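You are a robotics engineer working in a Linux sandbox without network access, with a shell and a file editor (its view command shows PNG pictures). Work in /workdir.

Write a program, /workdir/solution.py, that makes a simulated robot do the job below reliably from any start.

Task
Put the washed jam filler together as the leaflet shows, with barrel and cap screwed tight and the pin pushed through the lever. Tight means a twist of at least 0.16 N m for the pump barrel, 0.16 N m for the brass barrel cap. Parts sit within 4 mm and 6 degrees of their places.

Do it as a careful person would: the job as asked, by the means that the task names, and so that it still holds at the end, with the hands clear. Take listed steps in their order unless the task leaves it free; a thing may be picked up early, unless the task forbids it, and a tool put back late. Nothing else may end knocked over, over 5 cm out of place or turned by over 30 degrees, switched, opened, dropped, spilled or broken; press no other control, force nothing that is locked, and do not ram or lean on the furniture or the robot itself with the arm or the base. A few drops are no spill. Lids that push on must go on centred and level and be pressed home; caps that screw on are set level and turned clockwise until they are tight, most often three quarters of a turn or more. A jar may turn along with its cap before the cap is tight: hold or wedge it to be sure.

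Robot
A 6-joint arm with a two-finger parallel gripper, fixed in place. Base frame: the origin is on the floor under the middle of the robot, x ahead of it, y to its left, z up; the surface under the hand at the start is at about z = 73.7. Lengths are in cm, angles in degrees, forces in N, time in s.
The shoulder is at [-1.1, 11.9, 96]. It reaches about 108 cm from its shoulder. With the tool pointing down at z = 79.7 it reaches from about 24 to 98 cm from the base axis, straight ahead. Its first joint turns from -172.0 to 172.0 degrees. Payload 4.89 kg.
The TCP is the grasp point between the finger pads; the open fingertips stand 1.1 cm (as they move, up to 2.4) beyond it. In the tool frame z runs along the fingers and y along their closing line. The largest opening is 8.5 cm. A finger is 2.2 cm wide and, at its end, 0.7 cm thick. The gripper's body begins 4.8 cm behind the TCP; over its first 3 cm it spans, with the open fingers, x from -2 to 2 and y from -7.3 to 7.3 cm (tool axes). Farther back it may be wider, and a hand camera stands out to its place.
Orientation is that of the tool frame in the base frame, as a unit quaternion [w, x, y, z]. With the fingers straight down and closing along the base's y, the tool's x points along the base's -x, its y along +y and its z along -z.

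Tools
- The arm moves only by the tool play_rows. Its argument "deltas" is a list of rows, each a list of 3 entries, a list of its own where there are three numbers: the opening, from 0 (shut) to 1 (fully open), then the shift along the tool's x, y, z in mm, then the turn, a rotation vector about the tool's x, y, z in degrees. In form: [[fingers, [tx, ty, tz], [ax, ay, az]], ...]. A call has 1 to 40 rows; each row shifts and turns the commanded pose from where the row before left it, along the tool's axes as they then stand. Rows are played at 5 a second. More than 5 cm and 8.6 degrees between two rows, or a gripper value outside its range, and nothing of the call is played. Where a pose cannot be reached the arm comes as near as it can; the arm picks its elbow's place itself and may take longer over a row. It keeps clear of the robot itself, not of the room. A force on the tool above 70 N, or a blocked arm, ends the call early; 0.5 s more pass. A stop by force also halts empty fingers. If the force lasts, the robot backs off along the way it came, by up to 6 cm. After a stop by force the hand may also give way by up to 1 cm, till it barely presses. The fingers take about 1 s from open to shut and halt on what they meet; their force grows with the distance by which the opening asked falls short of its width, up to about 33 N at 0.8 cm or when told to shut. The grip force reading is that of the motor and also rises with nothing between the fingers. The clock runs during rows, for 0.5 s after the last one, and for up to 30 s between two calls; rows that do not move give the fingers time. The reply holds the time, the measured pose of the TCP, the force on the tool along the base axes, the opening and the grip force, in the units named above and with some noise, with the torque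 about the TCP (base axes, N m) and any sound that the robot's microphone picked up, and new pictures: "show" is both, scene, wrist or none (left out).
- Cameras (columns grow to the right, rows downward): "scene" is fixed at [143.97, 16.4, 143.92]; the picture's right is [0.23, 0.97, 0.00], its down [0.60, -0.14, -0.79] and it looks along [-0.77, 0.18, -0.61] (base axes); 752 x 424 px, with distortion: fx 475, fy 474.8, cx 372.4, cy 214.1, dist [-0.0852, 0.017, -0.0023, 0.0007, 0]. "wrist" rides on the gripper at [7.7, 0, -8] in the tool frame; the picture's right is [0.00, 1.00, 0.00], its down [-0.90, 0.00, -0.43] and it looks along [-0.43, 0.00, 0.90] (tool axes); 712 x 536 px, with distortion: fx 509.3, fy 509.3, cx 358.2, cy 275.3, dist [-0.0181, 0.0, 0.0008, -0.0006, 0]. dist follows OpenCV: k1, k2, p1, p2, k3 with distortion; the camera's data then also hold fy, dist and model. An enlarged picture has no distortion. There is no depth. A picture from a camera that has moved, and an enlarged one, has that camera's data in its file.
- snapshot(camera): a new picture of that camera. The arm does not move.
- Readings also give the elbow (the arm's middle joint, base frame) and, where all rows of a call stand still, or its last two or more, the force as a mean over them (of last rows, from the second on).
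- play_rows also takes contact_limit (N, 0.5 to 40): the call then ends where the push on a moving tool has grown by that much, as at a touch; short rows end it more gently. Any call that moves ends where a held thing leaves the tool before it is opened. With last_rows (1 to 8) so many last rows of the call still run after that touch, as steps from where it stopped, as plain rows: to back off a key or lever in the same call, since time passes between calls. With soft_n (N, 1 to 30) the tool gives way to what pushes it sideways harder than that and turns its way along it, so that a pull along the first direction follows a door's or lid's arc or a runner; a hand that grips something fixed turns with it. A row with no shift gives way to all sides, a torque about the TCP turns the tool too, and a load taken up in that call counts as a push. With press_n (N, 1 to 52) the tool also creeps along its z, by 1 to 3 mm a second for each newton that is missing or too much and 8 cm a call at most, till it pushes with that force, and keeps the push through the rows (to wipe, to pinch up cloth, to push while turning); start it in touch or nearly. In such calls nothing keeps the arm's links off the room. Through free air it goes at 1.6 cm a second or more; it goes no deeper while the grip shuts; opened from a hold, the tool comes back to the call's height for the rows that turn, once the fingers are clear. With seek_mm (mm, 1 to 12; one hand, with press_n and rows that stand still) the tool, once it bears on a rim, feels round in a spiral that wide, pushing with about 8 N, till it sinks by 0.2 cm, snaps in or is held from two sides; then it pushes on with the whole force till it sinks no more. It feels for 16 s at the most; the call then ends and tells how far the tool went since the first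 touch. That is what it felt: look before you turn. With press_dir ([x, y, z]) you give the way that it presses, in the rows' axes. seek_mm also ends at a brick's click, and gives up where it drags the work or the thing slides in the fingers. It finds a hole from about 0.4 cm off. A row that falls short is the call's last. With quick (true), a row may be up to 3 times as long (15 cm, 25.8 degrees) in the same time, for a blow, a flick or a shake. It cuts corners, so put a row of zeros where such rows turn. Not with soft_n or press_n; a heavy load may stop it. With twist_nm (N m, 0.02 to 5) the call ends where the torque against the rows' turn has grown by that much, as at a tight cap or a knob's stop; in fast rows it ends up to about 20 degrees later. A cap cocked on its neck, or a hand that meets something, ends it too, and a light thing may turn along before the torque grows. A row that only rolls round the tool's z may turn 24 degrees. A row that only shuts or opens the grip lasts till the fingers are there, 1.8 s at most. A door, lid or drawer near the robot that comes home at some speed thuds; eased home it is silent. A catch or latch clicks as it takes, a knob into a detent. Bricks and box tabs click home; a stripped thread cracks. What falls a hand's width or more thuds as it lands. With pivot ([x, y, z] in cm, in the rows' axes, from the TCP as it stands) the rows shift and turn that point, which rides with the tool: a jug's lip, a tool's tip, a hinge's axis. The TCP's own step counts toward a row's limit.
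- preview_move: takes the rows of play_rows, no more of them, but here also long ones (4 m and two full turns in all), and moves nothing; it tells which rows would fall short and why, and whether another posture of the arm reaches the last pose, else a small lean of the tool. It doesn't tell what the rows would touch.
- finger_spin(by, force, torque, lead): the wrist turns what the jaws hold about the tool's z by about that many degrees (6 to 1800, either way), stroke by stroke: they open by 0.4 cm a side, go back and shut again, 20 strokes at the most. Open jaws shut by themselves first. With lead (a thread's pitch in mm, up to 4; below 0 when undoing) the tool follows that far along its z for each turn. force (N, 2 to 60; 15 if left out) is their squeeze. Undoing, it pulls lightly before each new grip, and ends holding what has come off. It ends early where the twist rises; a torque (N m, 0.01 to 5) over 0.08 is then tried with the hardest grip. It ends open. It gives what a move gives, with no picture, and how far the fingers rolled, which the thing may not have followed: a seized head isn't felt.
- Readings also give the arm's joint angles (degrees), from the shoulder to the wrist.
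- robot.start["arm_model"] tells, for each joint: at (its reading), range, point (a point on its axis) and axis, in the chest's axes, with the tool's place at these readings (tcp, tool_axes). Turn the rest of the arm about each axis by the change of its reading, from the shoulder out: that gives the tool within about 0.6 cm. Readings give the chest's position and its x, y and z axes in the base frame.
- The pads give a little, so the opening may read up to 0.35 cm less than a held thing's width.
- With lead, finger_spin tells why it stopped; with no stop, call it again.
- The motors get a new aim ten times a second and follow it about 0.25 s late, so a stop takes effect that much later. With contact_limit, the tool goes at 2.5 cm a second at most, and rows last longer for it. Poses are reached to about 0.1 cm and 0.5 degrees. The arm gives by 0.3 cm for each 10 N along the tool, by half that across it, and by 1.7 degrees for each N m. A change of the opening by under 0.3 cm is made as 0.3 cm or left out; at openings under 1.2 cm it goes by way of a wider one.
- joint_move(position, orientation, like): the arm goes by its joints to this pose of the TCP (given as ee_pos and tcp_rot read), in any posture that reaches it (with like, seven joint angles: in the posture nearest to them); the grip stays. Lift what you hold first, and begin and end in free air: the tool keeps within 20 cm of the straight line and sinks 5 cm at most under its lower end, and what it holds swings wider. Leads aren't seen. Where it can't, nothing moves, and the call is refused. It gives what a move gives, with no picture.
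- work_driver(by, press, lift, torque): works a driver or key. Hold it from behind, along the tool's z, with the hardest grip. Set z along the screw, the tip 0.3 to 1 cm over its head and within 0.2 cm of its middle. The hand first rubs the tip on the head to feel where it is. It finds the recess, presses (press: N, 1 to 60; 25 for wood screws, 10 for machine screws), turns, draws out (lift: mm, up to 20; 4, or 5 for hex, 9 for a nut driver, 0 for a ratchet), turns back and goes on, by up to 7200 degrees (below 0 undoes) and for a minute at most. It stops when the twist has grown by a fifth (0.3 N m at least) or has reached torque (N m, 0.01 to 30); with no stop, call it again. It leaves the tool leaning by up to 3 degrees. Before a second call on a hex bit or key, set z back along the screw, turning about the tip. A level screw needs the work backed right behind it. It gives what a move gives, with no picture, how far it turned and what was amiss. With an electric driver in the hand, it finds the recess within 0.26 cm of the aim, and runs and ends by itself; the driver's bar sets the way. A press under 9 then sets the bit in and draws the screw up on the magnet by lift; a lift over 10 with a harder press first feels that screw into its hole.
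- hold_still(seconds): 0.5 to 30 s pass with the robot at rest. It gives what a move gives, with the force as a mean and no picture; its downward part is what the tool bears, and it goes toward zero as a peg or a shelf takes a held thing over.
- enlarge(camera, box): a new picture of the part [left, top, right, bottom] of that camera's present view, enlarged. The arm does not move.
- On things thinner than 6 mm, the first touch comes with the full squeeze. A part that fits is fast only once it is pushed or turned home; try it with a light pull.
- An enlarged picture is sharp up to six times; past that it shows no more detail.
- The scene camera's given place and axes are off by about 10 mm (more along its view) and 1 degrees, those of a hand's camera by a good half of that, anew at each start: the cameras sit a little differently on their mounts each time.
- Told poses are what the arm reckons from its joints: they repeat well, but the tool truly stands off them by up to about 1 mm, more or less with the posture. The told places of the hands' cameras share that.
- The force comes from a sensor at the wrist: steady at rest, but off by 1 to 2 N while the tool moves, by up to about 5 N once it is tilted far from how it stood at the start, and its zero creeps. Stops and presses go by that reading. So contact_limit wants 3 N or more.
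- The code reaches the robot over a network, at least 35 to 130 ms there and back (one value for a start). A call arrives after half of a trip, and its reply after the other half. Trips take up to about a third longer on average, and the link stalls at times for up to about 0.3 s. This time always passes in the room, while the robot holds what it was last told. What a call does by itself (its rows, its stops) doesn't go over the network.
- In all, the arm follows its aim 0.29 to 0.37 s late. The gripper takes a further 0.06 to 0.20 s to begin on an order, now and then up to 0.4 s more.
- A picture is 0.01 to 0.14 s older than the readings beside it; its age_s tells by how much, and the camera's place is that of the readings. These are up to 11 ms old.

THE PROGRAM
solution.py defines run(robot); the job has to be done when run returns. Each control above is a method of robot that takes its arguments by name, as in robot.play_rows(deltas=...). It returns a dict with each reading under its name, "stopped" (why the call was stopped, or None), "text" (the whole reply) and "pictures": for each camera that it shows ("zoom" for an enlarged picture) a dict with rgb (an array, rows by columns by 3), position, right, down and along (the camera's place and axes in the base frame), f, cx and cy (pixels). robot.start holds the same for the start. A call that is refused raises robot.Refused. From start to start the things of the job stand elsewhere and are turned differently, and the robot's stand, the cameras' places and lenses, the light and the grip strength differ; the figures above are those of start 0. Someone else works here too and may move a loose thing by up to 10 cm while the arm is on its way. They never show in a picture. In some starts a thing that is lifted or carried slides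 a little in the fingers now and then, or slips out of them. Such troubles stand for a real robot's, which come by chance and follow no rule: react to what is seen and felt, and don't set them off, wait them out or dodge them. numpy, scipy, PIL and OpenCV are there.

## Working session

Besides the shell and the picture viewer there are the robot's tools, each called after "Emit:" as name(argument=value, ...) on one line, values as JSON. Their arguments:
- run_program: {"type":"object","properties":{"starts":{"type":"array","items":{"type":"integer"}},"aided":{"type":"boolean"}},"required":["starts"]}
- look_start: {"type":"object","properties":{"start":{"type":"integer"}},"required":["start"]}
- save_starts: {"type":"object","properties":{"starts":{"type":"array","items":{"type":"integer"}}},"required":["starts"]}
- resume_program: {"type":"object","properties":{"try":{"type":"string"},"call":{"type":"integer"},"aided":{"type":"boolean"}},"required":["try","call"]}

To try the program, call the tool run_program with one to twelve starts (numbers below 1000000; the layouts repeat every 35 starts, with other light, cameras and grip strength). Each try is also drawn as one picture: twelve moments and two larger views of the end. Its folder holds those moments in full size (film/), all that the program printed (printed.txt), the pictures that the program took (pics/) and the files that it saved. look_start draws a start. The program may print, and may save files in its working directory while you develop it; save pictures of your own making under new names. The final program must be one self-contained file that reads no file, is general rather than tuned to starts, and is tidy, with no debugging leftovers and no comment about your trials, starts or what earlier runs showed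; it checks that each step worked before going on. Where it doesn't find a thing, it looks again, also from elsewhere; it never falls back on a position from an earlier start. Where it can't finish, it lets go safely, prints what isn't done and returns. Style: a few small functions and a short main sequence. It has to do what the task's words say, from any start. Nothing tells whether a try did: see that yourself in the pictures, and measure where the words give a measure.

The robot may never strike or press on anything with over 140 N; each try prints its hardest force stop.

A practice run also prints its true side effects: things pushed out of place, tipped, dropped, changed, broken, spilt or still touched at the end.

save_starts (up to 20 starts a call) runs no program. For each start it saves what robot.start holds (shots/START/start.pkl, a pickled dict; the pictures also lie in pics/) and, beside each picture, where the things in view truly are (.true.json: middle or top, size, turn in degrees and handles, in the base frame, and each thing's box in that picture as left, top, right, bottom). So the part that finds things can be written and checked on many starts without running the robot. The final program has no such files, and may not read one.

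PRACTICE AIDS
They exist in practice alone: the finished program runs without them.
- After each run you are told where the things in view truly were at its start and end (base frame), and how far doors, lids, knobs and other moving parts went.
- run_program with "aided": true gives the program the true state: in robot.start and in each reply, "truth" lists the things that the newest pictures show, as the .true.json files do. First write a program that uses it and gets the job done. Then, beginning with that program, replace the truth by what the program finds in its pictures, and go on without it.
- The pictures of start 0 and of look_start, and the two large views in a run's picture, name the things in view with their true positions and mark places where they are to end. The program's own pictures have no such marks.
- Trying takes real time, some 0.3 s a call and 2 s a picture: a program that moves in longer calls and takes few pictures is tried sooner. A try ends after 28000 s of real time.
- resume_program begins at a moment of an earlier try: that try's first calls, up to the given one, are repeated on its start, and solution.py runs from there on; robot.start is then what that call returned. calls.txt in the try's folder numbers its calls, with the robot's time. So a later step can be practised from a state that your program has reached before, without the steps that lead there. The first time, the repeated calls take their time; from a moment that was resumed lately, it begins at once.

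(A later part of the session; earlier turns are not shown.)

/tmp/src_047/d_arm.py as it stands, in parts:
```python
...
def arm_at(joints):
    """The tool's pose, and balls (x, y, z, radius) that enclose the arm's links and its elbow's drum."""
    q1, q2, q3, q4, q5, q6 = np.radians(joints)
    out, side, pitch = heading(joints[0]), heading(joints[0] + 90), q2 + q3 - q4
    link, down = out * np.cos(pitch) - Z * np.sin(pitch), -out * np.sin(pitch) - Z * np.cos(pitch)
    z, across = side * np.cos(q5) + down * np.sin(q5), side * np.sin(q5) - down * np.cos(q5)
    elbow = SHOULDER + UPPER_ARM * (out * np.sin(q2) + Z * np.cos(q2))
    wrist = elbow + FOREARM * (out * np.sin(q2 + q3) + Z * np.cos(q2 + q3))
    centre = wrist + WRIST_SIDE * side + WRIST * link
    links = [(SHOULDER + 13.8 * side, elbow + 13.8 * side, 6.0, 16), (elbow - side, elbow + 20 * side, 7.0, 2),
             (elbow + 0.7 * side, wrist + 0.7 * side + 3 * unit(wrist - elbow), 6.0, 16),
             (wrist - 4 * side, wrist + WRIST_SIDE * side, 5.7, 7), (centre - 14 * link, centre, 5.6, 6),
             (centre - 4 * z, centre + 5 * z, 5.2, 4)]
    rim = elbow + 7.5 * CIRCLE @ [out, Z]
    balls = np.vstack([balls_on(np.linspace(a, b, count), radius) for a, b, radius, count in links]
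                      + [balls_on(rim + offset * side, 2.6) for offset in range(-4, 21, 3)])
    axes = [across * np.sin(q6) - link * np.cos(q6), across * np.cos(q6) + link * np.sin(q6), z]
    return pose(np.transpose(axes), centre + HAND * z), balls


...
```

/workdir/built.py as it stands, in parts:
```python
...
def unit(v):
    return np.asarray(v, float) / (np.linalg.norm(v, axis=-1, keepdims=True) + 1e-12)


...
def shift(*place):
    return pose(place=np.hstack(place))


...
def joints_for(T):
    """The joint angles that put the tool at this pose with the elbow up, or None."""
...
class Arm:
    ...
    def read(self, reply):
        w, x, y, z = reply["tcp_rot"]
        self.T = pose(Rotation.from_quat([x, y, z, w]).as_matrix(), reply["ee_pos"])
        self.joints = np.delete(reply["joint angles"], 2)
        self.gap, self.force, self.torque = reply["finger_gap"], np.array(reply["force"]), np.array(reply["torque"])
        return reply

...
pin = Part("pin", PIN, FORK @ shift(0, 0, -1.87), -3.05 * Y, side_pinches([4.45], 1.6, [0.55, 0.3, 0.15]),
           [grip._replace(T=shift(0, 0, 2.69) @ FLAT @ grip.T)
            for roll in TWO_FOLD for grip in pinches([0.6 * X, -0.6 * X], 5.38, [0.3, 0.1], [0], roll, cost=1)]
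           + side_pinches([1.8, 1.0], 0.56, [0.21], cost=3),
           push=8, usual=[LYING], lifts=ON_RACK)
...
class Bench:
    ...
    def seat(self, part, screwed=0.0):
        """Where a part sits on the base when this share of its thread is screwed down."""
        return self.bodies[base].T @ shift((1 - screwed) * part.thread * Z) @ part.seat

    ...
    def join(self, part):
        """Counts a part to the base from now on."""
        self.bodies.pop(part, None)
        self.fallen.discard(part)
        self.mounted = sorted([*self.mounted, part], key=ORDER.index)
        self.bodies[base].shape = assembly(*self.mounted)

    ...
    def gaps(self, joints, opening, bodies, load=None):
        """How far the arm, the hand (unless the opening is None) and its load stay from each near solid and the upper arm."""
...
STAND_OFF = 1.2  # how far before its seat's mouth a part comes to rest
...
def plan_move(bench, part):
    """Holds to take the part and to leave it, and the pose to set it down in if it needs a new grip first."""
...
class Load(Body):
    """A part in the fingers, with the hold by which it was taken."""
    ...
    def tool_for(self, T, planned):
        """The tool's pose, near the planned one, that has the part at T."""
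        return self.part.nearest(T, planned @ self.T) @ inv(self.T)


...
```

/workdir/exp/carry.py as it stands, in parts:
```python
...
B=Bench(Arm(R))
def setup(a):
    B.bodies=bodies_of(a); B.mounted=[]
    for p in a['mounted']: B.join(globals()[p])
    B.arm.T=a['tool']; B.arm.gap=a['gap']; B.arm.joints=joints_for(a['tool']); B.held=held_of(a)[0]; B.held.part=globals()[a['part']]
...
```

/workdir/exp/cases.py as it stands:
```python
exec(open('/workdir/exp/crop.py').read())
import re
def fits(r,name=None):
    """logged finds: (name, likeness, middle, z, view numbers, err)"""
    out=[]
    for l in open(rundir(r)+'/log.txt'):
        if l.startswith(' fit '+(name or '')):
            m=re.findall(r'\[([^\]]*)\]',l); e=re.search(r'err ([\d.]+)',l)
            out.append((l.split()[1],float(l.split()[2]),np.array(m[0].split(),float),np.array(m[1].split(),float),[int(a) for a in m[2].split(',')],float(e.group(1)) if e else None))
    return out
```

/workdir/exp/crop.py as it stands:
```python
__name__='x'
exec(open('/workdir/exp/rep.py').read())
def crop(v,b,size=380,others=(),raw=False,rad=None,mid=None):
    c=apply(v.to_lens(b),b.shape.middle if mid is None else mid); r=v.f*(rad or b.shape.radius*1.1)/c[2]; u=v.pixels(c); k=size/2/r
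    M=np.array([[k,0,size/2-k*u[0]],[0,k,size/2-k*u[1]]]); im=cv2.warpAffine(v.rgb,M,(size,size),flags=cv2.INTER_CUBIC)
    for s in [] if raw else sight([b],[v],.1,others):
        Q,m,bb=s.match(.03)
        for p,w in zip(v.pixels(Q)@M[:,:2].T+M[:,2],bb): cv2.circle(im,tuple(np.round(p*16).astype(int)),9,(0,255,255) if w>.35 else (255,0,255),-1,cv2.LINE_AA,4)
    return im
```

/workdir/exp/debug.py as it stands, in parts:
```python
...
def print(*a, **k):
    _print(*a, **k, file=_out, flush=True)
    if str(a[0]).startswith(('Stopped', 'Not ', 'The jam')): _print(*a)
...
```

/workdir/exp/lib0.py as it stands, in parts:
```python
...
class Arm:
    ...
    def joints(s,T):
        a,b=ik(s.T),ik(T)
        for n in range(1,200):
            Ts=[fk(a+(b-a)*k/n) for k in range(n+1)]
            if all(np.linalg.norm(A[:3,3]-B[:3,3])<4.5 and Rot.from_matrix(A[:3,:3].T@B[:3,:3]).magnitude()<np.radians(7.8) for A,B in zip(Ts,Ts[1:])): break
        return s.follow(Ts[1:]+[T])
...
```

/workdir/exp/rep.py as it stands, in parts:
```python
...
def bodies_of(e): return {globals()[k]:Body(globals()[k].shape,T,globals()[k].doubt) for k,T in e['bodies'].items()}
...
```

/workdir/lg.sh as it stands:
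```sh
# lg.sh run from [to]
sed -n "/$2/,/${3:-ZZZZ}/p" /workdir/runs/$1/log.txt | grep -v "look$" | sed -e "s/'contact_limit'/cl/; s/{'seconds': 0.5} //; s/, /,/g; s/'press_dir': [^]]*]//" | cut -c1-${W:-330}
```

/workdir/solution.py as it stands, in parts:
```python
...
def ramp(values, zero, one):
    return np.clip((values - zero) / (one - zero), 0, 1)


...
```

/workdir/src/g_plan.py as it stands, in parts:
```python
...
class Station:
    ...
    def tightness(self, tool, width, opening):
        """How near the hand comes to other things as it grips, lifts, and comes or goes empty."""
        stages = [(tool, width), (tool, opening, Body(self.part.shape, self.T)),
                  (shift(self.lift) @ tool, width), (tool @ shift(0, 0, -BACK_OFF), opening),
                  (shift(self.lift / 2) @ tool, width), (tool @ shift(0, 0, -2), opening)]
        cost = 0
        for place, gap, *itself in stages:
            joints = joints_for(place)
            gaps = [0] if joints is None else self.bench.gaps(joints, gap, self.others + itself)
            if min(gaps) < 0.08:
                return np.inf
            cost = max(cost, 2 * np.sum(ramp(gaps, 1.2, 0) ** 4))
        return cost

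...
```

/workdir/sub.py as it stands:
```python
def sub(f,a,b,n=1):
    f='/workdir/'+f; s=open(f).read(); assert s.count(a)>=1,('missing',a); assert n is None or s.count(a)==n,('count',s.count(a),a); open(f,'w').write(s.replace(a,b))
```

```bash
cd /workdir && cat src/h_task.py; cat exp/debug.py
```

```text
# ---------------------------------------------------------------- handling parts

TWIST = 0.28  # N m, well over the 0.16 that counts as tight
SEATED = 0.3  # cm that a part may seem to be off its seat
LEAD = 0.24  # cm of thread to a turn


class Load(Body):
    """A part in the fingers, with the hold by which it was taken."""

    def __init__(self, part, hold, tool):
        super().__init__(part.shape, inv(tool) @ hold.tool @ inv(hold.grip.T), on_tool=True)
        self.part, self.hold = part, hold

    def check(self, view):
        """Finds how the part sits in the fingers: it may have slid or turned between the pads."""
        lean = 0.6 if self.part.lifts is ON_RACK else 0.15
        self.expect(self.T, (0.05, 0.1, 0.05, lean, lean, lean))
        tries = [(fit([self], [view], (0.3, 0.12, 0.06)) + 0.15, self.T)]
        down = -view.tool[2, :3] * [1, 0, 1]
        for slide, swivel in itertools.product((0, 0.6, 1.2), (0, -12, 12)):
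            slid = Body(self.shape, shift(slide * down) @ turn(Y, swivel, 1.5 * Z) @ self.T, (0.4, 0.08, 0.4, 0.3, 8, 0.3), True)
            score = fit([slid], [view], (0.5, 0.25, 0.12, 0.06))
            tries.append((score - 0.008 * apart(slid.T, self.T)[1], slid.T))
        score, self.T = max(tries, key=lambda entry: entry[0])
        if score < 0.52:
            raise Failed(f"the {self.part.name} does not sit well in the fingers")

    def tool_for(self, T, planned):
        """The tool's pose, near the planned one, that has the part at T."""
        return self.part.nearest(T, planned @ self.T) @ inv(self.T)


def let_go(bench, opening):
    """Opens the fingers and draws them back as far as the arm has room."""
    arm, bench.held = bench.arm, None
    arm.grip(opening)

    def has_room(T):
        joints = joints_for(T)
        return joints is not None and min(bench.gaps(joints, None, bench.obstacles())) > 0

    arm.follow(list(itertools.takewhile(has_room, between(arm.T, arm.T @ shift(0, 0, -BACK_OFF), 0.7, 6))))


def approach(bench, part, tool, opening):
    """Brings the hand to a pose close by the part, and makes sure that the part is still there."""
    bench.arm.grip(opening)
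    bench.travel(tool)
    if not bench.sees(part):
        raise Failed(f"the {part.name} is no longer where it was")


def take_hold(bench, part, hold):
    arm = bench.arm
    approach(bench, part, hold.tool @ shift(0, 0, -BACK_OFF), hold.opening)
    arm.feel(hold.tool)
    if apart(arm.T, hold.tool)[0] < 0.3 and bench.sees(part, 0.7, FAINT):
        arm.grip(0)
        if abs(arm.gap - hold.grip.width) < (0.13 if part is lever else 0.3):
            return
    let_go(bench, hold.opening)
    raise Failed(f"the fingers missed the {part.name}")


def pick(bench, part, hold):
    take_hold(bench, part, hold)
    del bench.bodies[part]
    bench.fallen.discard(part)
    bench.held = Load(part, hold, bench.arm.T)
    if bench.arm.feel(shift(3 * Z) @ bench.arm.T, limit=15):
        raise Failed(f"the {part.name} did not come up")
    bench.held.check(bench.look())


def set_down(bench, T, hold):
    load = bench.held
    bench.travel(shift(3 * Z) @ load.tool_for(T, hold.tool))
    load.check(bench.look())
    lower(bench, load.tool_for(T, hold.tool), hold.opening)


def lower(bench, tool, opening):
    """Lowers the load until it touches, and leaves it there."""
    arm, load = bench.arm, bench.held
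    if not arm.feel(shift(0.5 * Z) @ tool, limit=4):
        arm.feel(shift(-0.1 * Z) @ tool, 0.15, 4)
    bench.bodies[load.part] = Body(load.shape, arm.T @ load.T)
    let_go(bench, opening)


def line_up(bench, hold):
    """Brings the load before its seat and takes aim. Returns the tool's pose with the part seated."""
    load, home = bench.held, bench.bodies[base]
    seat = bench.seat(load.part)
    out = home.T[:3, :3] @ (load.part.out + STAND_OFF * unit(load.part.out))
    bench.travel(shift(out) @ load.tool_for(seat, hold.tool))
    view = bench.look()
    load.check(view)
    seen = Body(home.shape, home.T, (0.08, 0.08, 0.03, 0.01, 0.01, 0.1))
    if fit([seen], [view], (0.3, 0.12, 0.06), [load]) < 0.35:
        raise Failed("the base is no longer where it was")
    return load.tool_for(seen.T @ inv(home.T) @ seat, hold.tool)


def shortfall(arm, goal, way):
    return (goal - arm.T)[:3, 3] @ way


def slide_in(arm, seated, way):
    """Slides the load into its seat, feeling for the mouth if it lands on the rim. Returns whether it is in."""
    for search_options in ({}, {"seek_mm": 3}, {}):
        arm.feel(shift(0.2 * way) @ seated, 0.2)
        if shortfall(arm, seated, way) < 0.25 or arm.gap < 0.15:
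            break
        arm.press(way, 8, **search_options)
        seated = shift(shortfall(arm, seated, way) * way) @ arm.T
    return shortfall(arm, seated, way) < 0.25


def enter_fork(arm, seated, way):
    """Feels across the fork for its gap with the lever end on, so that the push can't swivel it. Returns whether it is in."""
    way = unit(way * [1, 1, 0])
    across = np.cross(Z, way)
    arm.feel(shift(0.3 * Z - 2.5 * way) @ seated)
    for side in 0.15 * np.array([0, 1, 2, 0, -1, -2, -3, 0, 2, 3]):
        arm.press(way, 4, (side + shortfall(arm, seated, across)) * across)
        arm.feel(shift((shortfall(arm, seated, way) + 0.5) * way) @ arm.T, 0.2, 4)
        if shortfall(arm, seated, way) < 0.3:
            arm.feel(shift(-0.1 * way - 0.3 * Z) @ arm.T, 0.15, 3)
            return True
    return False


def insert(bench, hold):
    """Leaves the load in its seat. Each try takes aim afresh."""
    arm, part = bench.arm, bench.held.part
    way, depth = -bench.bodies[base].T[:3, :3] @ unit(part.out), np.linalg.norm(part.out)
    for _ in range(3):
        seated = line_up(bench, hold)
        arm.feel(shift(-(depth + 0.4) * way) @ seated)
        is_in = (enter_fork if part is lever else slide_in)(arm, seated, way)
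        if arm.gap < 0.15:
            raise Failed(f"the {part.name} slipped out of the fingers")
        if is_in:
            if part.push:
                arm.press(way, part.push)
            bench.bodies[part] = Body(part.shape, bench.seat(part))
            return let_go(bench, hold.opening)
        arm.line(shift((shortfall(arm, seated, way) - depth - STAND_OFF) * way) @ arm.T, 0.5)
    raise Failed(f"the {part.name} does not go in")


def shove(bench, part, tool, way):
    arm, body = bench.arm, bench.bodies[part]
    approach(bench, part, shift(3 * Z) @ tool, 0)
    if not arm.feel(tool):
        arm.feel(shift(4.5 * way) @ tool)
        body.T = shift(3.5 * way) @ body.T
    arm.line(shift(3 * Z) @ arm.T, 0.5)


def roll_lever(bench, tool, way):
    """Rolls the flat lever a quarter turn under the fingertips."""
    arm, body = bench.arm, bench.bodies[lever]
    approach(bench, lever, shift(3 * Z) @ tool, 0)
    arm.feel(shift(-0.3 * Z) @ tool, 0.3, 4)
    arm.press(-Z, 6)
    arm.follow(between(arm.aim, shift(3 * way) @ arm.aim, 0.2, 1))
    arm.line(shift(3 * Z) @ arm.T, 0.5)
    body.T = shift(1.5 * way) @ turn(np.cross(Z, way), 90, body.middle) @ body.T


def slide_leaflet(bench, T):
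    """Takes the leaflet by its top edge and slides it over the table to this pose."""
    bench.inspect(leaflet)
    body = bench.bodies[leaflet]
    T = shift((body.T - T)[2, 3] * Z) @ T
    taking, leaving = leaflet_holds(bench, T)
    if not taking:
        raise Failed("there is no way to grip the leaflet")
    take_hold(bench, leaflet, taking)
    bench.arm.feel(leaving.tool, limit=10)
    body.T = bench.arm.T @ inv(taking.grip.T)
    let_go(bench, leaving.opening)
    return leaflet.miss(body.T, T) < 2 and bench.sees(leaflet, 1.5)


def turning_range(bench, part, opening):
    """The longest clockwise run of tool poses round a seated part in which the hand is clear."""
    runs = [[]]
    for yaw in range(0, -720, -5):
        tool = bench.seat(part) @ turn(Z, yaw) @ part.grips[0].T
        joints = joints_for(tool)
        if joints is not None and abs(joints[5]) < 160 and min(bench.gaps(joints, opening, bench.obstacles(part))) > 0.5:
            runs[-1].append(tool)
        else:
            runs.append([])
    return max((run[:25] for run in runs if run), key=lambda run: len(run) - apart(run[0], bench.arm.T)[1] / 60)


def bears_twist(arm, idle, degrees):
    """Turns on a degree at a time. Returns whether the part then holds against the full twist."""
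    for _ in range(degrees):
        arm.follow([arm.aim @ turn(Z, 1)] * 3)
        if arm.torque[2] - idle > TWIST:
            arm.rest()
            if arm.torque[2] - idle > 0.8 * TWIST:
                return True
    return False


def screw_tight(bench, part):
    """Turns the seated part clockwise, stroke by stroke, until it is tight."""
    arm, grip = bench.arm, part.grips[0]
    opening = grip.width + 0.9
    stroke = turning_range(bench, part, opening)
    take_hold(bench, part, Hold(0, stroke[0], opening, grip))
    for count in range(20):
        sunk = shift(-min(part.thread, count * LEAD * 5 * (len(stroke) - 1) / 360) * Z)
        if count:
            arm.grip(opening)
            arm.line(sunk @ stroke[0])
            arm.grip(0)
        idle = arm.torque[2]
        if count == 0 and bears_twist(arm, idle, 4):
            return let_go(bench, opening)
        stopped = arm.follow([sunk @ tool for tool in stroke[1:]], press_n=5, twist_nm=0.15)
        arm.preload = -GIVE * 5 * Z
        if stopped and bears_twist(arm, idle, 35):
            return let_go(bench, opening)
    let_go(bench, opening)
    raise Failed(f"the {part.name} does not get tight")


def fasten(bench, part):
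    if part.thread:
        screw_tight(bench, part)
    bench.join(part)


def advance(bench, part):
    """Makes the next move with a part."""
    T = bench.bodies[part].T
    if min(part.miss(T, bench.seat(part, screwed)) for screwed in (0, 0.5, 1)) < SEATED:
        fasten(bench, part)
    elif lies_flat(part, T) and (stroke := rolling_stroke(bench, T)):
        roll_lever(bench, *stroke)
    elif move := plan_move(bench, part):
        pick(bench, part, move.taking)
        if move.stopover is None:
            insert(bench, move.leaving)
            fasten(bench, part)
            views = bench.review()
            if not bench.missing(part):
                bench.base_views = views
        else:
            set_down(bench, move.stopover, move.leaving)
    elif (aside := leaflet_aside(bench, part)) is not None:
        slide_leaflet(bench, aside)
    elif stroke := shoving_stroke(bench, part):
        shove(bench, part, *stroke)
    else:
        raise Failed(f"there is no way to grip the {part.name}")


def build_up_to(bench, last):
    """Makes a move with the first part that is missing. Returns whether all up to this one are mounted."""
    for part in bench.missing(last)[:1]:
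        bench.inspect(part)
        if bench.upset:
            bench.review()
        if bench.missing(last)[0] is part:
            advance(bench, part)
    return not bench.missing(last)


def free_hand(bench):
    """Puts a load back where it came from. One that has slipped out is to be sought under the hand."""
    arm, load = bench.arm, bench.held
    if load is None:
        return
    arm.rest()
    if arm.gap > 0.15:
        bench.travel(shift(3 * Z) @ load.hold.tool)
        return lower(bench, load.hold.tool, load.hold.opening)
    place = apply(arm.T @ load.T, load.shape.middle)[:2]
    lost = bench.bodies[load.part] = Body(load.shape, shift(place, bench.bodies[table].T[2, 3]) @ load.part.usual[0])
    lost.likeness, bench.held = 0, None
    arm.grip(1.5)


def persist(bench, step, *arguments):
    """Repeats a step until it tells that it is done, and starts afresh with an empty hand where a move goes wrong."""
    trouble, patience, bench.setbacks = Failed("it takes too many moves"), 18, 0
    while patience > 0:
        try:
            free_hand(bench)
            if step(bench, *arguments):
                return
            patience -= 1
        except Failed as failure:
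            print(f"Setback: {failure}.")
            trouble, bench.upset, bench.setbacks = failure, True, bench.setbacks + 1
            patience -= 6 if isinstance(failure, Lost) else 1
    raise trouble


def tidy_up(bench, leaflet_home):
    """Empties the hand, puts the leaflet back if it had to make way, and takes the hand clear."""
    try:
        free_hand(bench)
        if leaflet_home is not None and leaflet.miss(bench.bodies[leaflet].T, leaflet_home) > 2:
            persist(bench, slide_leaflet, leaflet_home)
        bench.rise(35)
    except Failed as failure:
        print(f"Not tidied up: {failure}.")


def run(robot):
    bench, leaflet_home = Bench(Arm(robot)), None
    try:
        bench.survey()
        leaflet_home = bench.bodies[leaflet].T
        for part in ORDER:
            persist(bench, build_up_to, part)
    except Failed as failure:
        print(f"Stopped: {failure}.")
    tidy_up(bench, leaflet_home)
    missing = ", ".join(part.name for part in bench.missing(lid))
    print(f"Not fitted: {missing}." if missing else "The jam filler is put together.")


# ======== development only
import pickle, traceback, time
np.set_printoptions(precision=2, suppress=True, linewidth=200)
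_out = open('log.txt', 'w'); _print = print
def print(*a, **k):
    _print(*a, **k, file=_out, flush=True)
    if str(a[0]).startswith(('Stopped', 'Not ', 'The jam')): _print(*a)
NAME = {v: k for k, v in list(globals().items()) if isinstance(v, Thing)}
class Spy:
    def __init__(s, r): s.r = r; s.start = r.start; s.Refused = r.Refused; s.n = 0; s.truth = {}
    def __getattr__(s, name):
        def f(**kw):
            r = getattr(s.r, name)(**kw); s.n += 1; s.last = r
            for t in r.get('truth', []): s.truth[t['name']] = t
            o = {k: (np.round(v, 2).tolist()) for k, v in kw.items() if k not in ('deltas', 'camera', 'box', 'show')}
            extra = [l for l in r['text'].split('\n') if l.split(':')[0] not in ('time_s','ee_pos','tcp_rot','force','torque','finger_gap','grip_force','joint angles','elbow','chest position','chest axes','mean force','truth','stops so far','hardest press of base, trunk or arm so far',"joints allow a turn about the tool's z of")]
            if name != 'enlarge' and 'ee_pos' in r:
                print(f"  #{s.n} t{r['time_s']:.0f} {name[:4]}{len(kw.get('deltas', []))} {o or ''} p{r['ee_pos']} F{r.get('mean force', r['force'])} M{r['torque']} g{r['finger_gap']}/{r['grip_force']}", ' '.join(extra)[:260])
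            return r
        return f
LOG = []; MARK = {}
def wrap(owner, name, after=None, before=None):
    g = owner if isinstance(owner, dict) else None
    f = g[name] if g else getattr(owner, name)
    def w(*a, **k):
        b = before(*a, **k) if before else None
        t = time.process_time(); r = f(*a, **k); w.t = time.process_time() - t
        if after: after(r, b, w.t, *a, **k)
        return r
    g.__setitem__(name, w) if g else setattr(owner, name, w)
def ps(T): return f"{T[:3,3]} z{T[:3,2]} x{T[:3,0]}"
def state(b): return dict(camera=b.camera.T, bodies={NAME[k]: v.T for k, v in b.bodies.items()}, held=b.held and b.held.T, mounted=[NAME[k] for k in b.mounted])
def _look(v, _, t, b):
    n = b.arm.robot.n; LOG.append(dict(n=n, tool=v.tool, gap=b.arm.gap, part=CUR[0], truth=dict(b.arm.robot.truth), fallen=[NAME[k] for k in b.fallen], **state(b))); v.n = n; print(f'  #{n} look')
CUR = [None]
G = globals()
wrap(Bench, 'look', _look)
TN=dict(pan='black drip pan',nozzle='filling nozzle',valve='red valve',spring='pump spring',barrel='pump barrel',piston='white piston',cap='brass barrel cap',lever='pump lever',pin='pivot pin',hopper='jam hopper',lid='orange hopper lid',base='jam filler base',leaflet='jam filler leaflet',rack='green drying rack',stand='green hopper stand')
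def _tr(b, thing, body):
    t = b.arm.robot.truth.get(TN[NAME[thing]])
    return f"err {np.linalg.norm(body.middle - t['centre']):.1f}" if t else ''
wrap(Bench, 'find', lambda r, _, t, b, thing, views, *a: print(f' fit {NAME[thing]} {r[0].likeness:.2f} {r[0].middle} z{r[0].T[:3,2]}', [v.n for v in views], 'sifted' * views[0].sifted, _tr(b, thing, r[0]), [round(x.likeness, 2) for x in r[1:3]], f'{t:.0f}s'))
LAST = [None]
wrap(Bench, 'refine', lambda r, *a: LAST.__setitem__(0, r))
wrap(Bench, 'sees', lambda r, _, t, b, thing, *a: print(f' fit {NAME[thing]} {LAST[0].likeness:.2f} {LAST[0].middle} z{LAST[0].T[:3,2]} [{b.arm.robot.n}]', r, _tr(b, thing, b.bodies[thing])))
wrap(Bench, 'calibrate_on_base', lambda r, _, t, b, views, blend: print(' camera', b.camera.T[:3, 3], np.degrees(rotvec(b.camera.T)), 'hand', blend.hand[0].T[:3, 3], 'base', ps(b.bodies[base].T), [round(support(sight([b.bodies[base]], [v], .1, ())), 2) for v in views]))
wrap(G, 'plan_move', lambda r, _, t, b, part: print(f' plan {t:.1f}s', *([f'cost {h.cost:.1f} open {h.opening:.1f} tilt {angle(h.tool[:3,2],-Z):.0f} q{joints_for(h.tool).round()}' for h in r[1:3]] + [r.taking.grip.T[:3, 3], 'stopover' if r.stopover is not None else ''] if r else ['NONE'])))
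wrap(G, 'shoving_stroke', lambda r, _, t, b, part: print(' SHOVE', r and r[1]))
def _fit(r, old, t, bodies, views, *a, **k):
    b = bodies[0]
    if len(views) == 1 and 'free' not in k and len(b.shape.solids) > 9:
        print('   base', f'{r:.2f} moved', (b.T - old)[:3, 3])
wrap(G, 'fit', _fit, lambda bodies, *a, **k: bodies[0].T)
TRIES = []
wrap(G, 'fit', lambda r, _, t, bodies, *a, **k: TRIES.append((r, bodies[0].T)))
def _check(r, old, t, l, view):
    r = TRIES[-10:]; r = [(r[0][0] + .15, r[0][1])] + [(s - .008 * apart(T, r[0][1])[1], T) for s, T in r[1:]]; TRIES.clear()
    d = lambda e: f"{e[0]:.2f} {apply(e[1], l.shape.middle) - apply(old, l.shape.middle)} {np.degrees(rotvec(e[1] @ inv(old))).round(1)}"
    best = max(r[1:], key=lambda e: e[0]); print('   held', d(r[0]), 'SLID' if best[0] > r[0][0] else 'loose', d(best), f'{t:.1f}s')
wrap(Load, 'check', _check, lambda l, v: l.T)
def _mount(b, step, part):
    if step is not build_up_to: return
    CUR[0] = NAME[part]; print('==', NAME[part], 'after call', b.arm.robot.n); MARK[NAME[part]] = dict(n=b.arm.robot.n, **state(b)); pickle.dump(MARK, open('mark.pkl', 'wb'))
wrap(G, 'persist', None, _mount)
wrap(G, 'advance', None, lambda b, part: CUR.__setitem__(0, NAME[part]))
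REF = []
wrap(Bench, 'refine', lambda r, _, t, b, thing, T, *a: REF.append(f'{NAME[thing]} {r.likeness:.2f}/{thing.miss(T, r.T):.2f}'))
wrap(Bench, 'review', lambda r, old, t, b: print(' review', [v.n for v in r], *REF[:1], *REF[1:][-5:], *['LOOSE ' + NAME[p] for p in old if p not in b.mounted]), lambda b: REF.clear() or b.mounted)
_run = run
def run(robot):
    try: _run(Spy(robot))
    except Exception: print(traceback.format_exc()); _print(traceback.format_exc()[-200:])
    finally: pickle.dump(LOG, open('log.pkl', 'wb'))
```

```bash
cd /workdir && W=220 ./lg.sh 047_start1029 "== pin" "== hopper" | grep -v " look$" | grep -v "play[0-9]* *p\[" | head -120; cat exp/carry.py
```

```text
== pin after call 397
 fit pin 0.75 [62.79 85.83 75.57] z[ 0.88  0.47 -0.01] [399,401]   [] 2s
 plan 9.7s NONE
 plan 14.2s cost 4.1 open 2.6 tilt 42 q[ 54.  79.  33. 151. 107.  19.] cost 3.4 open 2.6 tilt 42 q[ 69.  45. 118. 203.  76. -16.] [-2.26  0.    0.23] stopover
 fit leaflet 0.76 [-7.35 48.18 87.45] z[0.01 0.   1.  ] [403,405]   [] 2s
 fit leaflet 0.64 [-7.06 48.35 87.82] z[ 0.01 -0.    1.  ] [408] True 
  #409 t1016 play12 {cl: 5} p[12.83,42.27,100.11] F[-0.2,-3.9,-0.2] M[0.12,-0.01,-0.39] g2.37/0.1 
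 fit leaflet 0.47 [-7.15 48.22 88.18] z[ 0.01 -0.01  1.  ] [410] True 
  #412 t1023 play18 {cl: 10} p[4.86,42.81,100.28] F[0.6,-3.8,-0.5] M[0.16,-0.15,-0.45] g0.29/39.0 
 fit leaflet 0.69 [-15.14  48.59  87.74] z[0. 0. 1.] [415] True 
 fit pin 0.72 [62.81 85.85 75.51] z[0.89 0.46 0.01] [418,420]   [] 2s
 plan 19.2s cost 4.8 open 2.6 tilt 43 q[ 52.  77.  39. 158.  99.  25.] cost 3.6 open 2.6 tilt 42 q[ 59.  43. 108. 163.  49. -72.] [-2.26  0.    0.23] stopover
 fit pin 0.74 [62.94 85.94 75.47] z[ 0.89  0.46 -0.01] [423] True 
  #424 t1064 play12 {cl: 5} p[60.79,84.31,77.72] F[-1.2,-0.5,-1.7] M[0.11,-0.24,-0.01] g2.59/0.0 
 fit pin 0.77 [62.7  85.77 75.57] z[ 0.89  0.46 -0.01] [425] True 
  #427 t1068 play8 {cl: 15} p[60.77,84.36,80.68] F[-1.1,-0.2,-2.3] M[0.11,-0.26,-0.04] g0.61/41.9 
   held 0.60 [-0.02  0.01 -0.  ] [-0.1  0.3 -0.1] loose 0.40 [ 0.09 -0.1  -0.18] [-0.   0.7 -0. ] 0.3s
Setback: the pin does not sit well in the fingers.
  #432 t1085 hold0 {'seconds': 1} p[13.11,67.79,80.29] F[-0.91,-3.15,-0.91] M[0.3,-0.04,-0.21] g0.61/41.4 
  #435 t1101 play6 {cl: 4} p[60.77,84.45,78.26] F[-1.2,-0.2,-1.6] M[0.05,-0.21,-0.02] g0.61/42.0 
  #436 t1103 play6 {cl: 4} p[60.84,84.37,77.74] F[-0.8,0.1,0.8] M[0.09,-0.25,-0.01] g0.61/41.8 
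 fit pin 0.71 [62.8  85.94 75.49] z[0.88 0.47 0.01] [441,443]   [] 2s
 review [445,447,449] base 0.74/0.07 lever 0.74/0.75 lever 0.64/1.03 lever 0.59/1.02 lever 0.53/0.35 lever 0.36/0.77
 plan 19.8s cost 4.7 open 2.6 tilt 42 q[ 54.  80.  32. 150. 107.  20.] cost 3.6 open 2.6 tilt 42 q[ 59.  43. 108. 163.  49. -72.] [-2.26  0.    0.23] stopover
 fit pin 0.78 [63.12 86.09 75.39] z[ 0.88  0.47 -0.01] [452] True 
  #453 t1161 play12 {cl: 5} p[60.74,84.77,77.76] F[-0.8,0.2,-2.1] M[0.02,-0.25,-0.05] g2.56/0.0 
 fit pin 0.77 [62.92 85.94 75.52] z[ 0.88  0.47 -0.01] [454] True 
  #456 t1165 play8 {cl: 15} p[60.76,84.77,80.81] F[-1.0,0.2,-2.4] M[0.04,-0.27,-0.06] g0.61/42.4 
   held 0.60 [-0.   -0.05  0.01] [-0.2  0.4 -0.2] loose 0.37 [-0.53 -0.04  0.07] [ -0.2 -10.8  -0.3] 0.4s
   held 0.61 [-0.04 -0.   -0.03] [ 0. -0.  0.] loose 0.47 [-0.01 -0.   -0.07] [0.1 0.3 0.1] 0.4s
  #461 t1182 play7 {cl: 4} p[12.94,67.76,77.73] F[-1.2,-2.8,-0.8] M[0.22,-0.13,-0.22] g0.61/42.4 
  #462 t1184 play6 {cl: 4} p[12.97,67.71,77.21] F[-1.4,-3.6,2.8] M[0.3,-0.05,-0.21] g0.61/42.5 
 fit pin 0.70 [11.1  69.47 75.  ] z[-0.71  0.7   0.03] [467,469]   [] 1s
 plan 0.4s cost 0.6 open 3.6 tilt 0 q[ 76.  44.  86. 130.  90. -59.] cost 0.8 open 3.6 tilt 0 q[ 60.  56.  37.  93.  90. -32.] [-1.79  0.    4.45] 
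 fit pin 0.84 [11.   69.53 74.75] z[-0.71  0.71  0.  ] [472] True 
  #473 t1207 play12 {cl: 5} p[9.75,70.76,76.82] F[-0.2,0.2,0.4] M[-0.07,-0.06,0.0] g3.58/0.1 
 fit pin 0.79 [11.   69.56 74.77] z[-0.7   0.71  0.01] [474] True 
  #476 t1212 play8 {cl: 15} p[9.74,70.69,79.81] F[-0.5,0.3,-0.6] M[-0.09,-0.09,-0.02] g1.57/43.4 
   held 0.87 [-0.    0.09  0.04] [0.  0.1 0.1] loose 0.75 [-0.11  0.1   0.23] [-0.  -1.6  0.2] 0.4s
Setback: a pose is out of reach.
  #478 t1214 hold0 {'seconds': 1} p[9.74,70.69,79.81] F[-0.34,0.33,-0.74] M[-0.09,-0.05,-0.02] g1.57/43.6 
  #480 t1218 play7 {cl: 4} p[9.84,70.66,77.28] F[0.0,0.3,-0.3] M[-0.07,-0.01,-0.01] g1.57/43.8 
  #481 t1219 play5 {cl: 4} p[9.76,70.74,76.82] F[0.0,-0.4,2.7] M[-0.05,0.0,-0.01] g1.57/43.9 
 fit pin 0.68 [11.1  69.44 74.94] z[-0.73  0.68  0.05] [486,488]   [] 1s
 review [490,492,494] base 0.83/0.09 lever 0.84/0.79 lever 0.61/0.35 lever 0.60/0.66 lever 0.52/0.13 lever 0.47/0.37
 plan 0.7s cost 1.0 open 3.6 tilt 0 q[ 76.  44.  86. 131.  90. -61.] cost 1.1 open 3.6 tilt 0 q[ 60.  56.  37.  93.  90. -32.] [-1.79  0.    4.45] 
 fit pin 0.82 [10.98 69.49 74.69] z[-0.71  0.71  0.01] [498] True 
  #499 t1263 play11 {cl: 5} p[9.82,70.6,76.66] F[0.1,0.2,0.2] M[-0.06,-0.01,0.01] g3.58/0.1 
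 fit pin 0.79 [10.99 69.46 74.76] z[-0.7   0.71  0.01] [500] True 
  #502 t1268 play8 {cl: 15} p[9.81,70.57,79.69] F[-0.2,0.5,-0.8] M[-0.1,-0.03,-0.02] g1.57/43.6 
   held 0.89 [0.01 0.11 0.04] [ 0.   0.1 -0.2] loose 0.74 [-0.06  0.12  0.15] [ 0.  -0.8 -0.2] 0.4s
Setback: a pose is out of reach.
  #504 t1270 hold0 {'seconds': 1} p[9.81,70.57,79.69] F[0.05,0.17,-0.54] M[-0.07,-0.03,-0.01] g1.57/43.7 
  #506 t1274 play7 {cl: 4} p[9.86,70.65,77.22] F[0.0,0.3,-0.4] M[-0.06,-0.03,0.0] g1.57/43.7 
  #507 t1276 play6 {cl: 4} p[9.73,70.65,76.67] F[0.2,-0.7,1.5] M[-0.02,-0.08,0.01] g1.57/43.4 
 fit pin 0.69 [11.01 69.4  74.99] z[-0.74  0.68  0.03] [512,514]   [] 1s
 review [516,518,520] base 0.79/0.09 lever 0.74/0.74 lever 0.65/1.14 lever 0.74/1.05 lever 0.50/0.24 lever 0.49/0.49
 plan 0.3s cost 0.8 open 3.6 tilt 0 q[ 76.  44.  86. 131.  90. -61.] cost 1.1 open 3.6 tilt 0 q[ 60.  56.  37.  93.  90. -32.] [-1.79  0.    4.45] 
 fit pin 0.81 [10.91 69.47 74.72] z[-0.72  0.69  0.01] [523] True 
  #524 t1319 play12 {cl: 5} p[9.78,70.57,76.75] F[-0.1,0.3,-0.1] M[-0.06,-0.04,0.0] g3.68/0.1 
 fit pin 0.78 [10.89 69.49 74.75] z[-0.72  0.69  0.01] [525] True 
  #527 t1323 play8 {cl: 15} p[9.75,70.54,79.78] F[0.0,0.3,-0.6] M[-0.07,-0.02,-0.02] g1.57/43.5 
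   held 0.88 [0.01 0.05 0.07] [ 0.   0.3 -0.4] loose 0.74 [-0.23  0.06  0.43] [ 0.  -2.2 -0.4] 0.4s
   held 0.91 [-0.02  0.02 -0.02] [-0.  -0.1 -0. ] loose 0.76 [-0.02  0.02 -0.02] [-0.  -0.1 -0. ] 0.4s
   base 0.81 moved [-0.04 -0.01  0.02]
  #531 t1333 play3 {cl: 5} p[36.56,83.31,93.21] F[-0.1,0.5,-0.3] M[-0.1,-0.02,0.0] g1.57/44.0 
  #532 t1335 play20 {cl: 5} p[36.67,82.33,93.12] F[-0.1,-0.5,-1.5] M[0.01,-0.1,-0.01] g1.57/42.9 stopped in row 7: the force on the tool changed by as much as was asked; the commanded pose now lies on the row's line,as f
  #533 t1338 play8 {'press_n': 8,} p[36.66,81.55,93.12] F[0.47,0.98,-1.68] M[-0.02,-0.01,-0.01] g1.57/43.7 
  #534 t1340 play11 {cl: 5} p[36.68,80.14,93.1] F[0.6,0.0,-0.8] M[-0.07,-0.01,0.0] g1.57/44.2 stopped in row 11: the force on the tool changed by as much as was asked; the commanded pose now lies on the row's line,as far
  #535 t1347 play8 {'press_n': 8,,'seek_mm': 3} p[36.71,79.9,93.04] F[0.75,7.6,-0.7] M[-0.04,-0.02,-0.02] g1.57/44.2 the tool went since the first touch: [0.03,0.0,-0.02] stopped in row 8: it sank and bears again,or is h
  #536 t1348 play3 {cl: 5} p[36.71,79.9,93.04] F[-0.5,0.9,0.1] M[0.0,-0.04,-0.02] g1.57/43.9 stopped in row 3: the force on the tool changed by as much as was asked; the commanded pose now lies on the row's line,as far a
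  #537 t1350 play8 {'press_n': 8,} p[36.7,79.89,93.06] F[0.25,7.11,-0.82] M[0.04,-0.07,0.02] g1.57/43.9 
 review [542,544,546] base 0.80/0.06 pin 0.63/0.68 pin 0.13/0.80 pin 0.19/0.86 pin 0.11/0.47 pin 0.18/0.65
== hopper after call 546
exec(open('/workdir/exp/cases.py').read())
def carries(pats):
  for pat in pats:
    for d in sorted(glob.glob(f'runs/{pat}*')):
        L=pickle.load(open(d+'/log.pkl','rb'))
        for a,b in zip(L,L[1:]):
            if a['held'] is not None and b['held'] is not None and sum(apart(a['tool'],b['tool']))>5: yield d[5:],a,b
class R: start=pickle.load(open(f'/workdir/shots/0/start.pkl','rb'))
B=Bench(Arm(R))
def setup(a):
    B.bodies=bodies_of(a); B.mounted=[]
    for p in a['mounted']: B.join(globals()[p])
    B.arm.T=a['tool']; B.arm.gap=a['gap']; B.arm.joints=joints_for(a['tool']); B.held=held_of(a)[0]; B.held.part=globals()[a['part']]
def stats(way):
    qs=[q for x,y in zip(way,way[1:]) for q in joint_way(x,y,3.0)]
    loads=[Body(B.held.shape,arm_at(q)[0]@B.held.T) for q in qs]
    h=np.array([l.foot for l in loads])-B.bodies[table].T[2,3]
    ins=np.min(TABLE_HALF-np.abs(apply(inv(B.bodies[table].T),[l.middle for l in loads])[:,:2]),axis=1)
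    return len(qs),h.mean(),h.max(),ins.min(),np.mean(ins<3),min(B.room(q) for q in qs[2:-2] or qs)
if sys.argv[1:]:
  S=collections.defaultdict(list)
  for r,a,b in carries(sys.argv[1:]):
    setup(a); goal=joints_for(b['tool'])
    if goal is None or B.arm.joints is None: continue
    t=time.time()
    try: s=stats(B.route(goal))
    except Failed: print('FAIL',r,a['part']); continue
    S[a['part']].append([*s,time.time()-t])
    if s[2]>30 or s[3]<0: print(r,a['n'],a['part'],np.round(s,1))
  print('part rows meanH maxH minInside shareEdge room time')
  for k,v in S.items(): print(k,len(v),np.mean(v,0).round(2))
```

```bash
cd /workdir && cat exp/cases.py | head -30; cat > exp/t1029.py <<'E'
import sys; sys.argv=sys.argv[:1]
exec(open('/workdir/exp/carry.py').read())
L=pickle.load(open(glob.glob('runs/047_start1029*')[0]+'/log.pkl','rb'))
a=[e for e in L if e['n']==469][0]; b=[e for e in L if e['n']==477][0]
B.bodies=bodies_of(a); B.mounted=[]
for p in a['mounted']: B.join(globals()[p])
c=[e for e in L if e['n']==472][0]
B.bodies[pin].T=c['bodies']['pin']
B.arm.T=a['tool']; B.arm.gap=a['gap']; B.arm.joints=joints_for(a['tool'])
m=plan_move(B,pin)
print(m.leaving.cost, joints_for(m.leaving.tool))
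setup(b); B.bodies.pop(pin,None)
load=Load(pin,m.taking,b['tool']); load.T=b['held']; B.held=load
home=B.bodies[base]; seat=B.seat(pin); out=home.T[:3,:3]@(pin.out+STAND_OFF*unit(pin.out))
G_=shift(out)@load.tool_for(seat,m.leaving.tool); q=joints_for(G_); print(q)
if q is not None:
  for k,v in B.bodies.items(): print(k.name, B.gaps(q,1.57,[v],load).min())
E
python3 exp/t1029.py
```

```text
exec(open('/workdir/exp/crop.py').read())
import re
def fits(r,name=None):
    """logged finds: (name, likeness, middle, z, view numbers, err)"""
    out=[]
    for l in open(rundir(r)+'/log.txt'):
        if l.startswith(' fit '+(name or '')):
            m=re.findall(r'\[([^\]]*)\]',l); e=re.search(r'err ([\d.]+)',l)
            out.append((l.split()[1],float(l.split()[2]),np.array(m[0].split(),float),np.array(m[1].split(),float),[int(a) for a in m[2].split(',')],float(e.group(1)) if e else None))
    return out
0.7630214237334275 [ 60.02  56.33  37.    93.34  89.99 -31.69]
None
```

```bash
cd /workdir && python3 - <<'E'
from sub import sub
sub('src/g_plan.py','''        """How near the hand comes to other things as it grips, lifts, and comes or goes empty."""''','''        """How near the hand comes to other things, or to the end of its reach, as it grips, lifts, and comes or goes empty."""''')
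sub('src/g_plan.py','''            cost = max(cost, 2 * np.sum(ramp(gaps, 1.2, 0) ** 4))''','''            cost = max(cost, 2 * np.sum(ramp(gaps, 1.2, 0) ** 4) + 1.5 * ramp(joints[2], 20, 11))''')
E
./build.sh && python3 exp/t1029.py; cat exp/pinplan.py; head -20 exp/crop.py
python3 - <<'E'
import ast,re,collections
src=open('/workdir/solution.py').read(); t=ast.parse(src)
names=collections.Counter(re.findall(r'[A-Za-z_]\w*',src))
for n in ast.walk(t):
    if isinstance(n,(ast.FunctionDef,ast.ClassDef)) and names[n.name]<2: print('unused',n.name)
    if isinstance(n,ast.Name) and isinstance(n.ctx,ast.Store) and names[n.id]<2: print('unused',n.id)
    if isinstance(n,ast.Attribute) and isinstance(n.ctx,ast.Store) and names[n.attr]<2: print('unused attr',n.attr)
    if isinstance(n,ast.FunctionDef):
        used=collections.Counter(x.id for x in ast.walk(n) if isinstance(x,ast.Name) and isinstance(x.ctx,ast.Load))
        for x in ast.walk(n):
            if isinstance(x,ast.Name) and isinstance(x.ctx,ast.Store) and not used[x.id] and x.id!='_': print(n.name,'local',x.id)
        for a in n.args.args:
            if not used[a.arg] and a.arg!='self': print(n.name,'arg',a.arg)
        if n.end_lineno-n.lineno>28: print('long',n.name,n.end_lineno-n.lineno)
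print(max(len(l) for l in src.split('\n')), sum(len(l)>130 for l in src.split('\n')))
E
```

```text
1938 solution.py
1.3057738375392085 [ 62.69  53.26  44.65 102.8   98.73 -29.39]
[ 64.12  63.06  25.67  93.31  98.9  -27.97]
table 3.0
base 1.2793851909065963
drying rack 3.0
hopper 3.0
hopper stand 3.0
lid 3.0
leaflet 3.0
import sys; A=sys.argv[1:]; sys.argv=sys.argv[:1]
exec(open('/workdir/exp/carry.py').read())
part=globals()[A[0]]
for d in sorted(glob.glob('runs/*/log.txt'))[int(A[1])::int(A[2])]:
    d=d[:-8]; t=open(d+'/log.txt').read()
    if d[5:8]<'018' or f'== {A[0]}' not in t: continue
    t=t[t.index(f'== {A[0]}'):]; m=re.search(r' plan .*',t)
    if not m or not ('stopover' in m.group(0) or 'NONE' in m.group(0)): continue
    k=re.search(r'#(\d+) look',t[m.end():])
    if not k: continue
    e=[e for e in pickle.load(open(d+'/log.pkl','rb')) if e['n']==int(k.group(1))][0]
    B.bodies=bodies_of(e); B.mounted=[]; B.held=None
    for p in ORDER[:ORDER.index(part)]: B.join(p)
    mv=plan_move(B,part); note=''
    if not mv and (T:=leaflet_aside(B,part)) is not None: B.bodies[leaflet].T=T; note='LEAF'; mv=plan_move(B,part)
    ins=np.min(TABLE_HALF-np.abs(apply(inv(B.bodies[table].T),B.bodies[part].middle)[:2]))
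    print(d[5:],f'inside {ins:.1f}',note,*([f'c{mv.taking.cost:.1f} w{mv.taking.grip.width} gc{mv.taking.grip.cost:.1f} tilt {angle(mv.taking.tool[:3,2],-Z):.0f} skew {angle((mv.taking.tool@inv(mv.taking.grip.T))[:3,2],B.bodies[part].T[:3,2]):.0f}'] if mv else ['NONE shove',bool(shoving_stroke(B,part))]),flush=True)
__name__='x'
exec(open('/workdir/exp/rep.py').read())
def crop(v,b,size=380,others=(),raw=False,rad=None,mid=None):
    c=apply(v.to_lens(b),b.shape.middle if mid is None else mid); r=v.f*(rad or b.shape.radius*1.1)/c[2]; u=v.pixels(c); k=size/2/r
    M=np.array([[k,0,size/2-k*u[0]],[0,k,size/2-k*u[1]]]); im=cv2.warpAffine(v.rgb,M,(size,size),flags=cv2.INTER_CUBIC)
    for s in [] if raw else sight([b],[v],.1,others):
        Q,m,bb=s.match(.03)
        for p,w in zip(v.pixels(Q)@M[:,:2].T+M[:,2],bb): cv2.circle(im,tuple(np.round(p*16).astype(int)),9,(0,255,255) if w>.35 else (255,0,255),-1,cv2.LINE_AA,4)
    return im
arm_at local q1
long survey 29
134 4
```

```bash
cd /workdir && python3 - <<'E'
from sub import sub
sub('src/d_arm.py','q1, q2, q3, q4, q5, q6 = np.radians(joints)','q2, q3, q4, q5, q6 = np.radians(joints[1:])')
E
./build.sh && grep -nE "truth|pickle|open\(|debug|log\.txt" solution.py; cp -r src /tmp/src_048; cp solution.py /tmp/solution_048.py
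```

```text
1938 solution.py
```

Emit:
run_program(starts=[1050,1051,1052,1053,1054,1055,1035,1036,1037,1038,1039,1040], aided=false)

```text
start 1050: the simulator could not run this start; take another

start 1051: the simulator could not run this start; take another

start 1052: the program ran to its end; ended at 1270 s after 479 calls; force stops 0; side effects: none; picture: runs/048_start1052/film.png
truly, at the start (base frame, cm): jam filler base middle [34.9, 68.2, 82.9], turned 178.0 degrees; black drip pan middle [6.8, 52.5, 74.6], turned -79.0 degrees; filling nozzle middle [52.3, 65.4, 74.9], turned -95.0 degrees; red valve middle [20.2, 77.3, 75.3], turned -89.0 degrees; pump spring middle [10.3, 72.0, 75.5], turned -77.0 degrees; white piston middle [-0.5, 64.6, 76.6], turned -41.0 degrees; pump lever middle [65.1, 77.5, 75.0], turned 55.0 degrees; pivot pin middle [60.7, 58.1, 74.5], turned 165.0 degrees; jam hopper middle [46.7, 39.0, 79.7], turned 153.0 degrees; orange hopper lid middle [75.4, 44.6, 75.4], turned -166.0 degrees; pump barrel middle [19.7, 64.6, 76.2], turned 41.0 degrees; brass barrel cap middle [3.0, 72.9, 74.6], turned 103.0 degrees; jam filler leaflet middle [3.5, 36.5, 87.0], turned 180.0 degrees
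truly, at the end (base frame, cm): jam filler base middle [34.9, 68.2, 82.9], turned 178.0 degrees; black drip pan middle [33.3, 78.0, 75.8], turned -2.0 degrees; filling nozzle middle [33.2, 76.3, 78.1], turned 177.0 degrees; white piston middle [32.9, 67.9, 87.4], turned -67.0 degrees; pump lever middle [33.1, 67.9, 90.8], turned 178.0 degrees; pivot pin middle [40.4, 68.5, 90.8], turned 178.0 degrees; jam hopper middle [32.6, 58.4, 85.8], turned 177.0 degrees; orange hopper lid middle [32.6, 58.4, 92.7], turned -133.0 degrees; pump barrel middle [32.9, 67.9, 83.3], turned -179.0 degrees; brass barrel cap middle [32.9, 67.9, 86.6], turned 91.0 degrees; green hopper stand middle [50.3, 57.5, 74.4], turned 170.0 degrees; green drying rack middle [56.4, 74.9, 75.1], turned 179.0 degrees
The jam filler is put together.

start 1053: the simulator could not run this start; take another

start 1054: the simulator could not run this start; take another

start 1055: the simulator could not run this start; take another

start 1035: the simulator could not run this start; take another

start 1036: the simulator could not run this start; take another

start 1037: the simulator could not run this start; take another

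start 1038: the program ran to its end; ended at 1388 s after 506 calls; force stops 0; side effects: none; picture: runs/048_start1038/film.png
truly, at the start (base frame, cm): jam filler base middle [70.5, 43.2, 83.4], turned 139.0 degrees; black drip pan middle [35.4, 55.4, 75.1], turned -135.0 degrees; filling nozzle middle [85.8, 36.3, 75.4], turned -15.0 degrees; red valve middle [39.5, 64.0, 75.8], turned 45.0 degrees; pump spring middle [56.8, 51.9, 76.0], turned 109.0 degrees; white piston middle [44.9, 57.6, 77.1], turned -174.0 degrees; pump lever middle [100.8, 20.7, 75.7], turned 32.0 degrees; pivot pin middle [93.0, 47.2, 75.0], turned -98.0 degrees; jam hopper middle [59.2, 21.0, 80.2], turned 139.0 degrees; orange hopper lid middle [73.8, 5.1, 75.9], turned 54.0 degrees; pump barrel middle [50.7, 41.5, 76.7], turned 43.0 degrees; brass barrel cap middle [57.8, 63.1, 75.1], turned -19.0 degrees; jam filler leaflet middle [28.8, 39.7, 87.5], turned 139.0 degrees
truly, at the end (base frame, cm): jam filler base middle [70.5, 43.2, 83.4], turned 139.0 degrees; black drip pan middle [75.5, 51.7, 76.3], turned 138.0 degrees; filling nozzle middle [74.3, 50.5, 78.7], turned 139.0 degrees; white piston middle [68.8, 44.2, 87.9], turned 165.0 degrees; pump lever middle [69.0, 44.1, 91.3], turned 139.0 degrees; pivot pin middle [75.0, 39.9, 91.3], turned 136.0 degrees; jam hopper middle [62.6, 37.1, 86.3], turned 154.0 degrees; orange hopper lid middle [62.5, 37.1, 93.2], turned 84.0 degrees; pump barrel middle [68.8, 44.2, 83.8], turned 133.0 degrees; brass barrel cap middle [68.8, 44.2, 87.1], turned -34.0 degrees; jam filler leaflet middle [28.7, 39.7, 87.5], turned 139.0 degrees
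The jam filler is put together.

start 1039: the simulator could not run this start; take another

start 1040: the simulator could not run this start; take another
```

```bash
cd /workdir; ls -d runs/048*; ls runs/048_start1052; cat runs/048_*/printed.txt; df -h . /tmp | cat; free -g; nproc; du -sh runs
```

```text
runs/048_start1035
runs/048_start1036
runs/048_start1037
runs/048_start1038
runs/048_start1039
runs/048_start1040
runs/048_start1050
runs/048_start1051
runs/048_start1052
runs/048_start1053
runs/048_start1054
runs/048_start1055
calls.txt
film
film.png
pics
printed.txt
solution.py
The jam filler is put together.
The jam filler is put together.
Filesystem      Size  Used Avail Use% Mounted on
/dev/vda        252G   13G   69G  16% /
/dev/vda        252G   13G   69G  16% /
               total        used        free      shared  buff/cache   available
Mem:               3           0           3           0           0           3
Swap:              0           0           0
2
11G	runs
```

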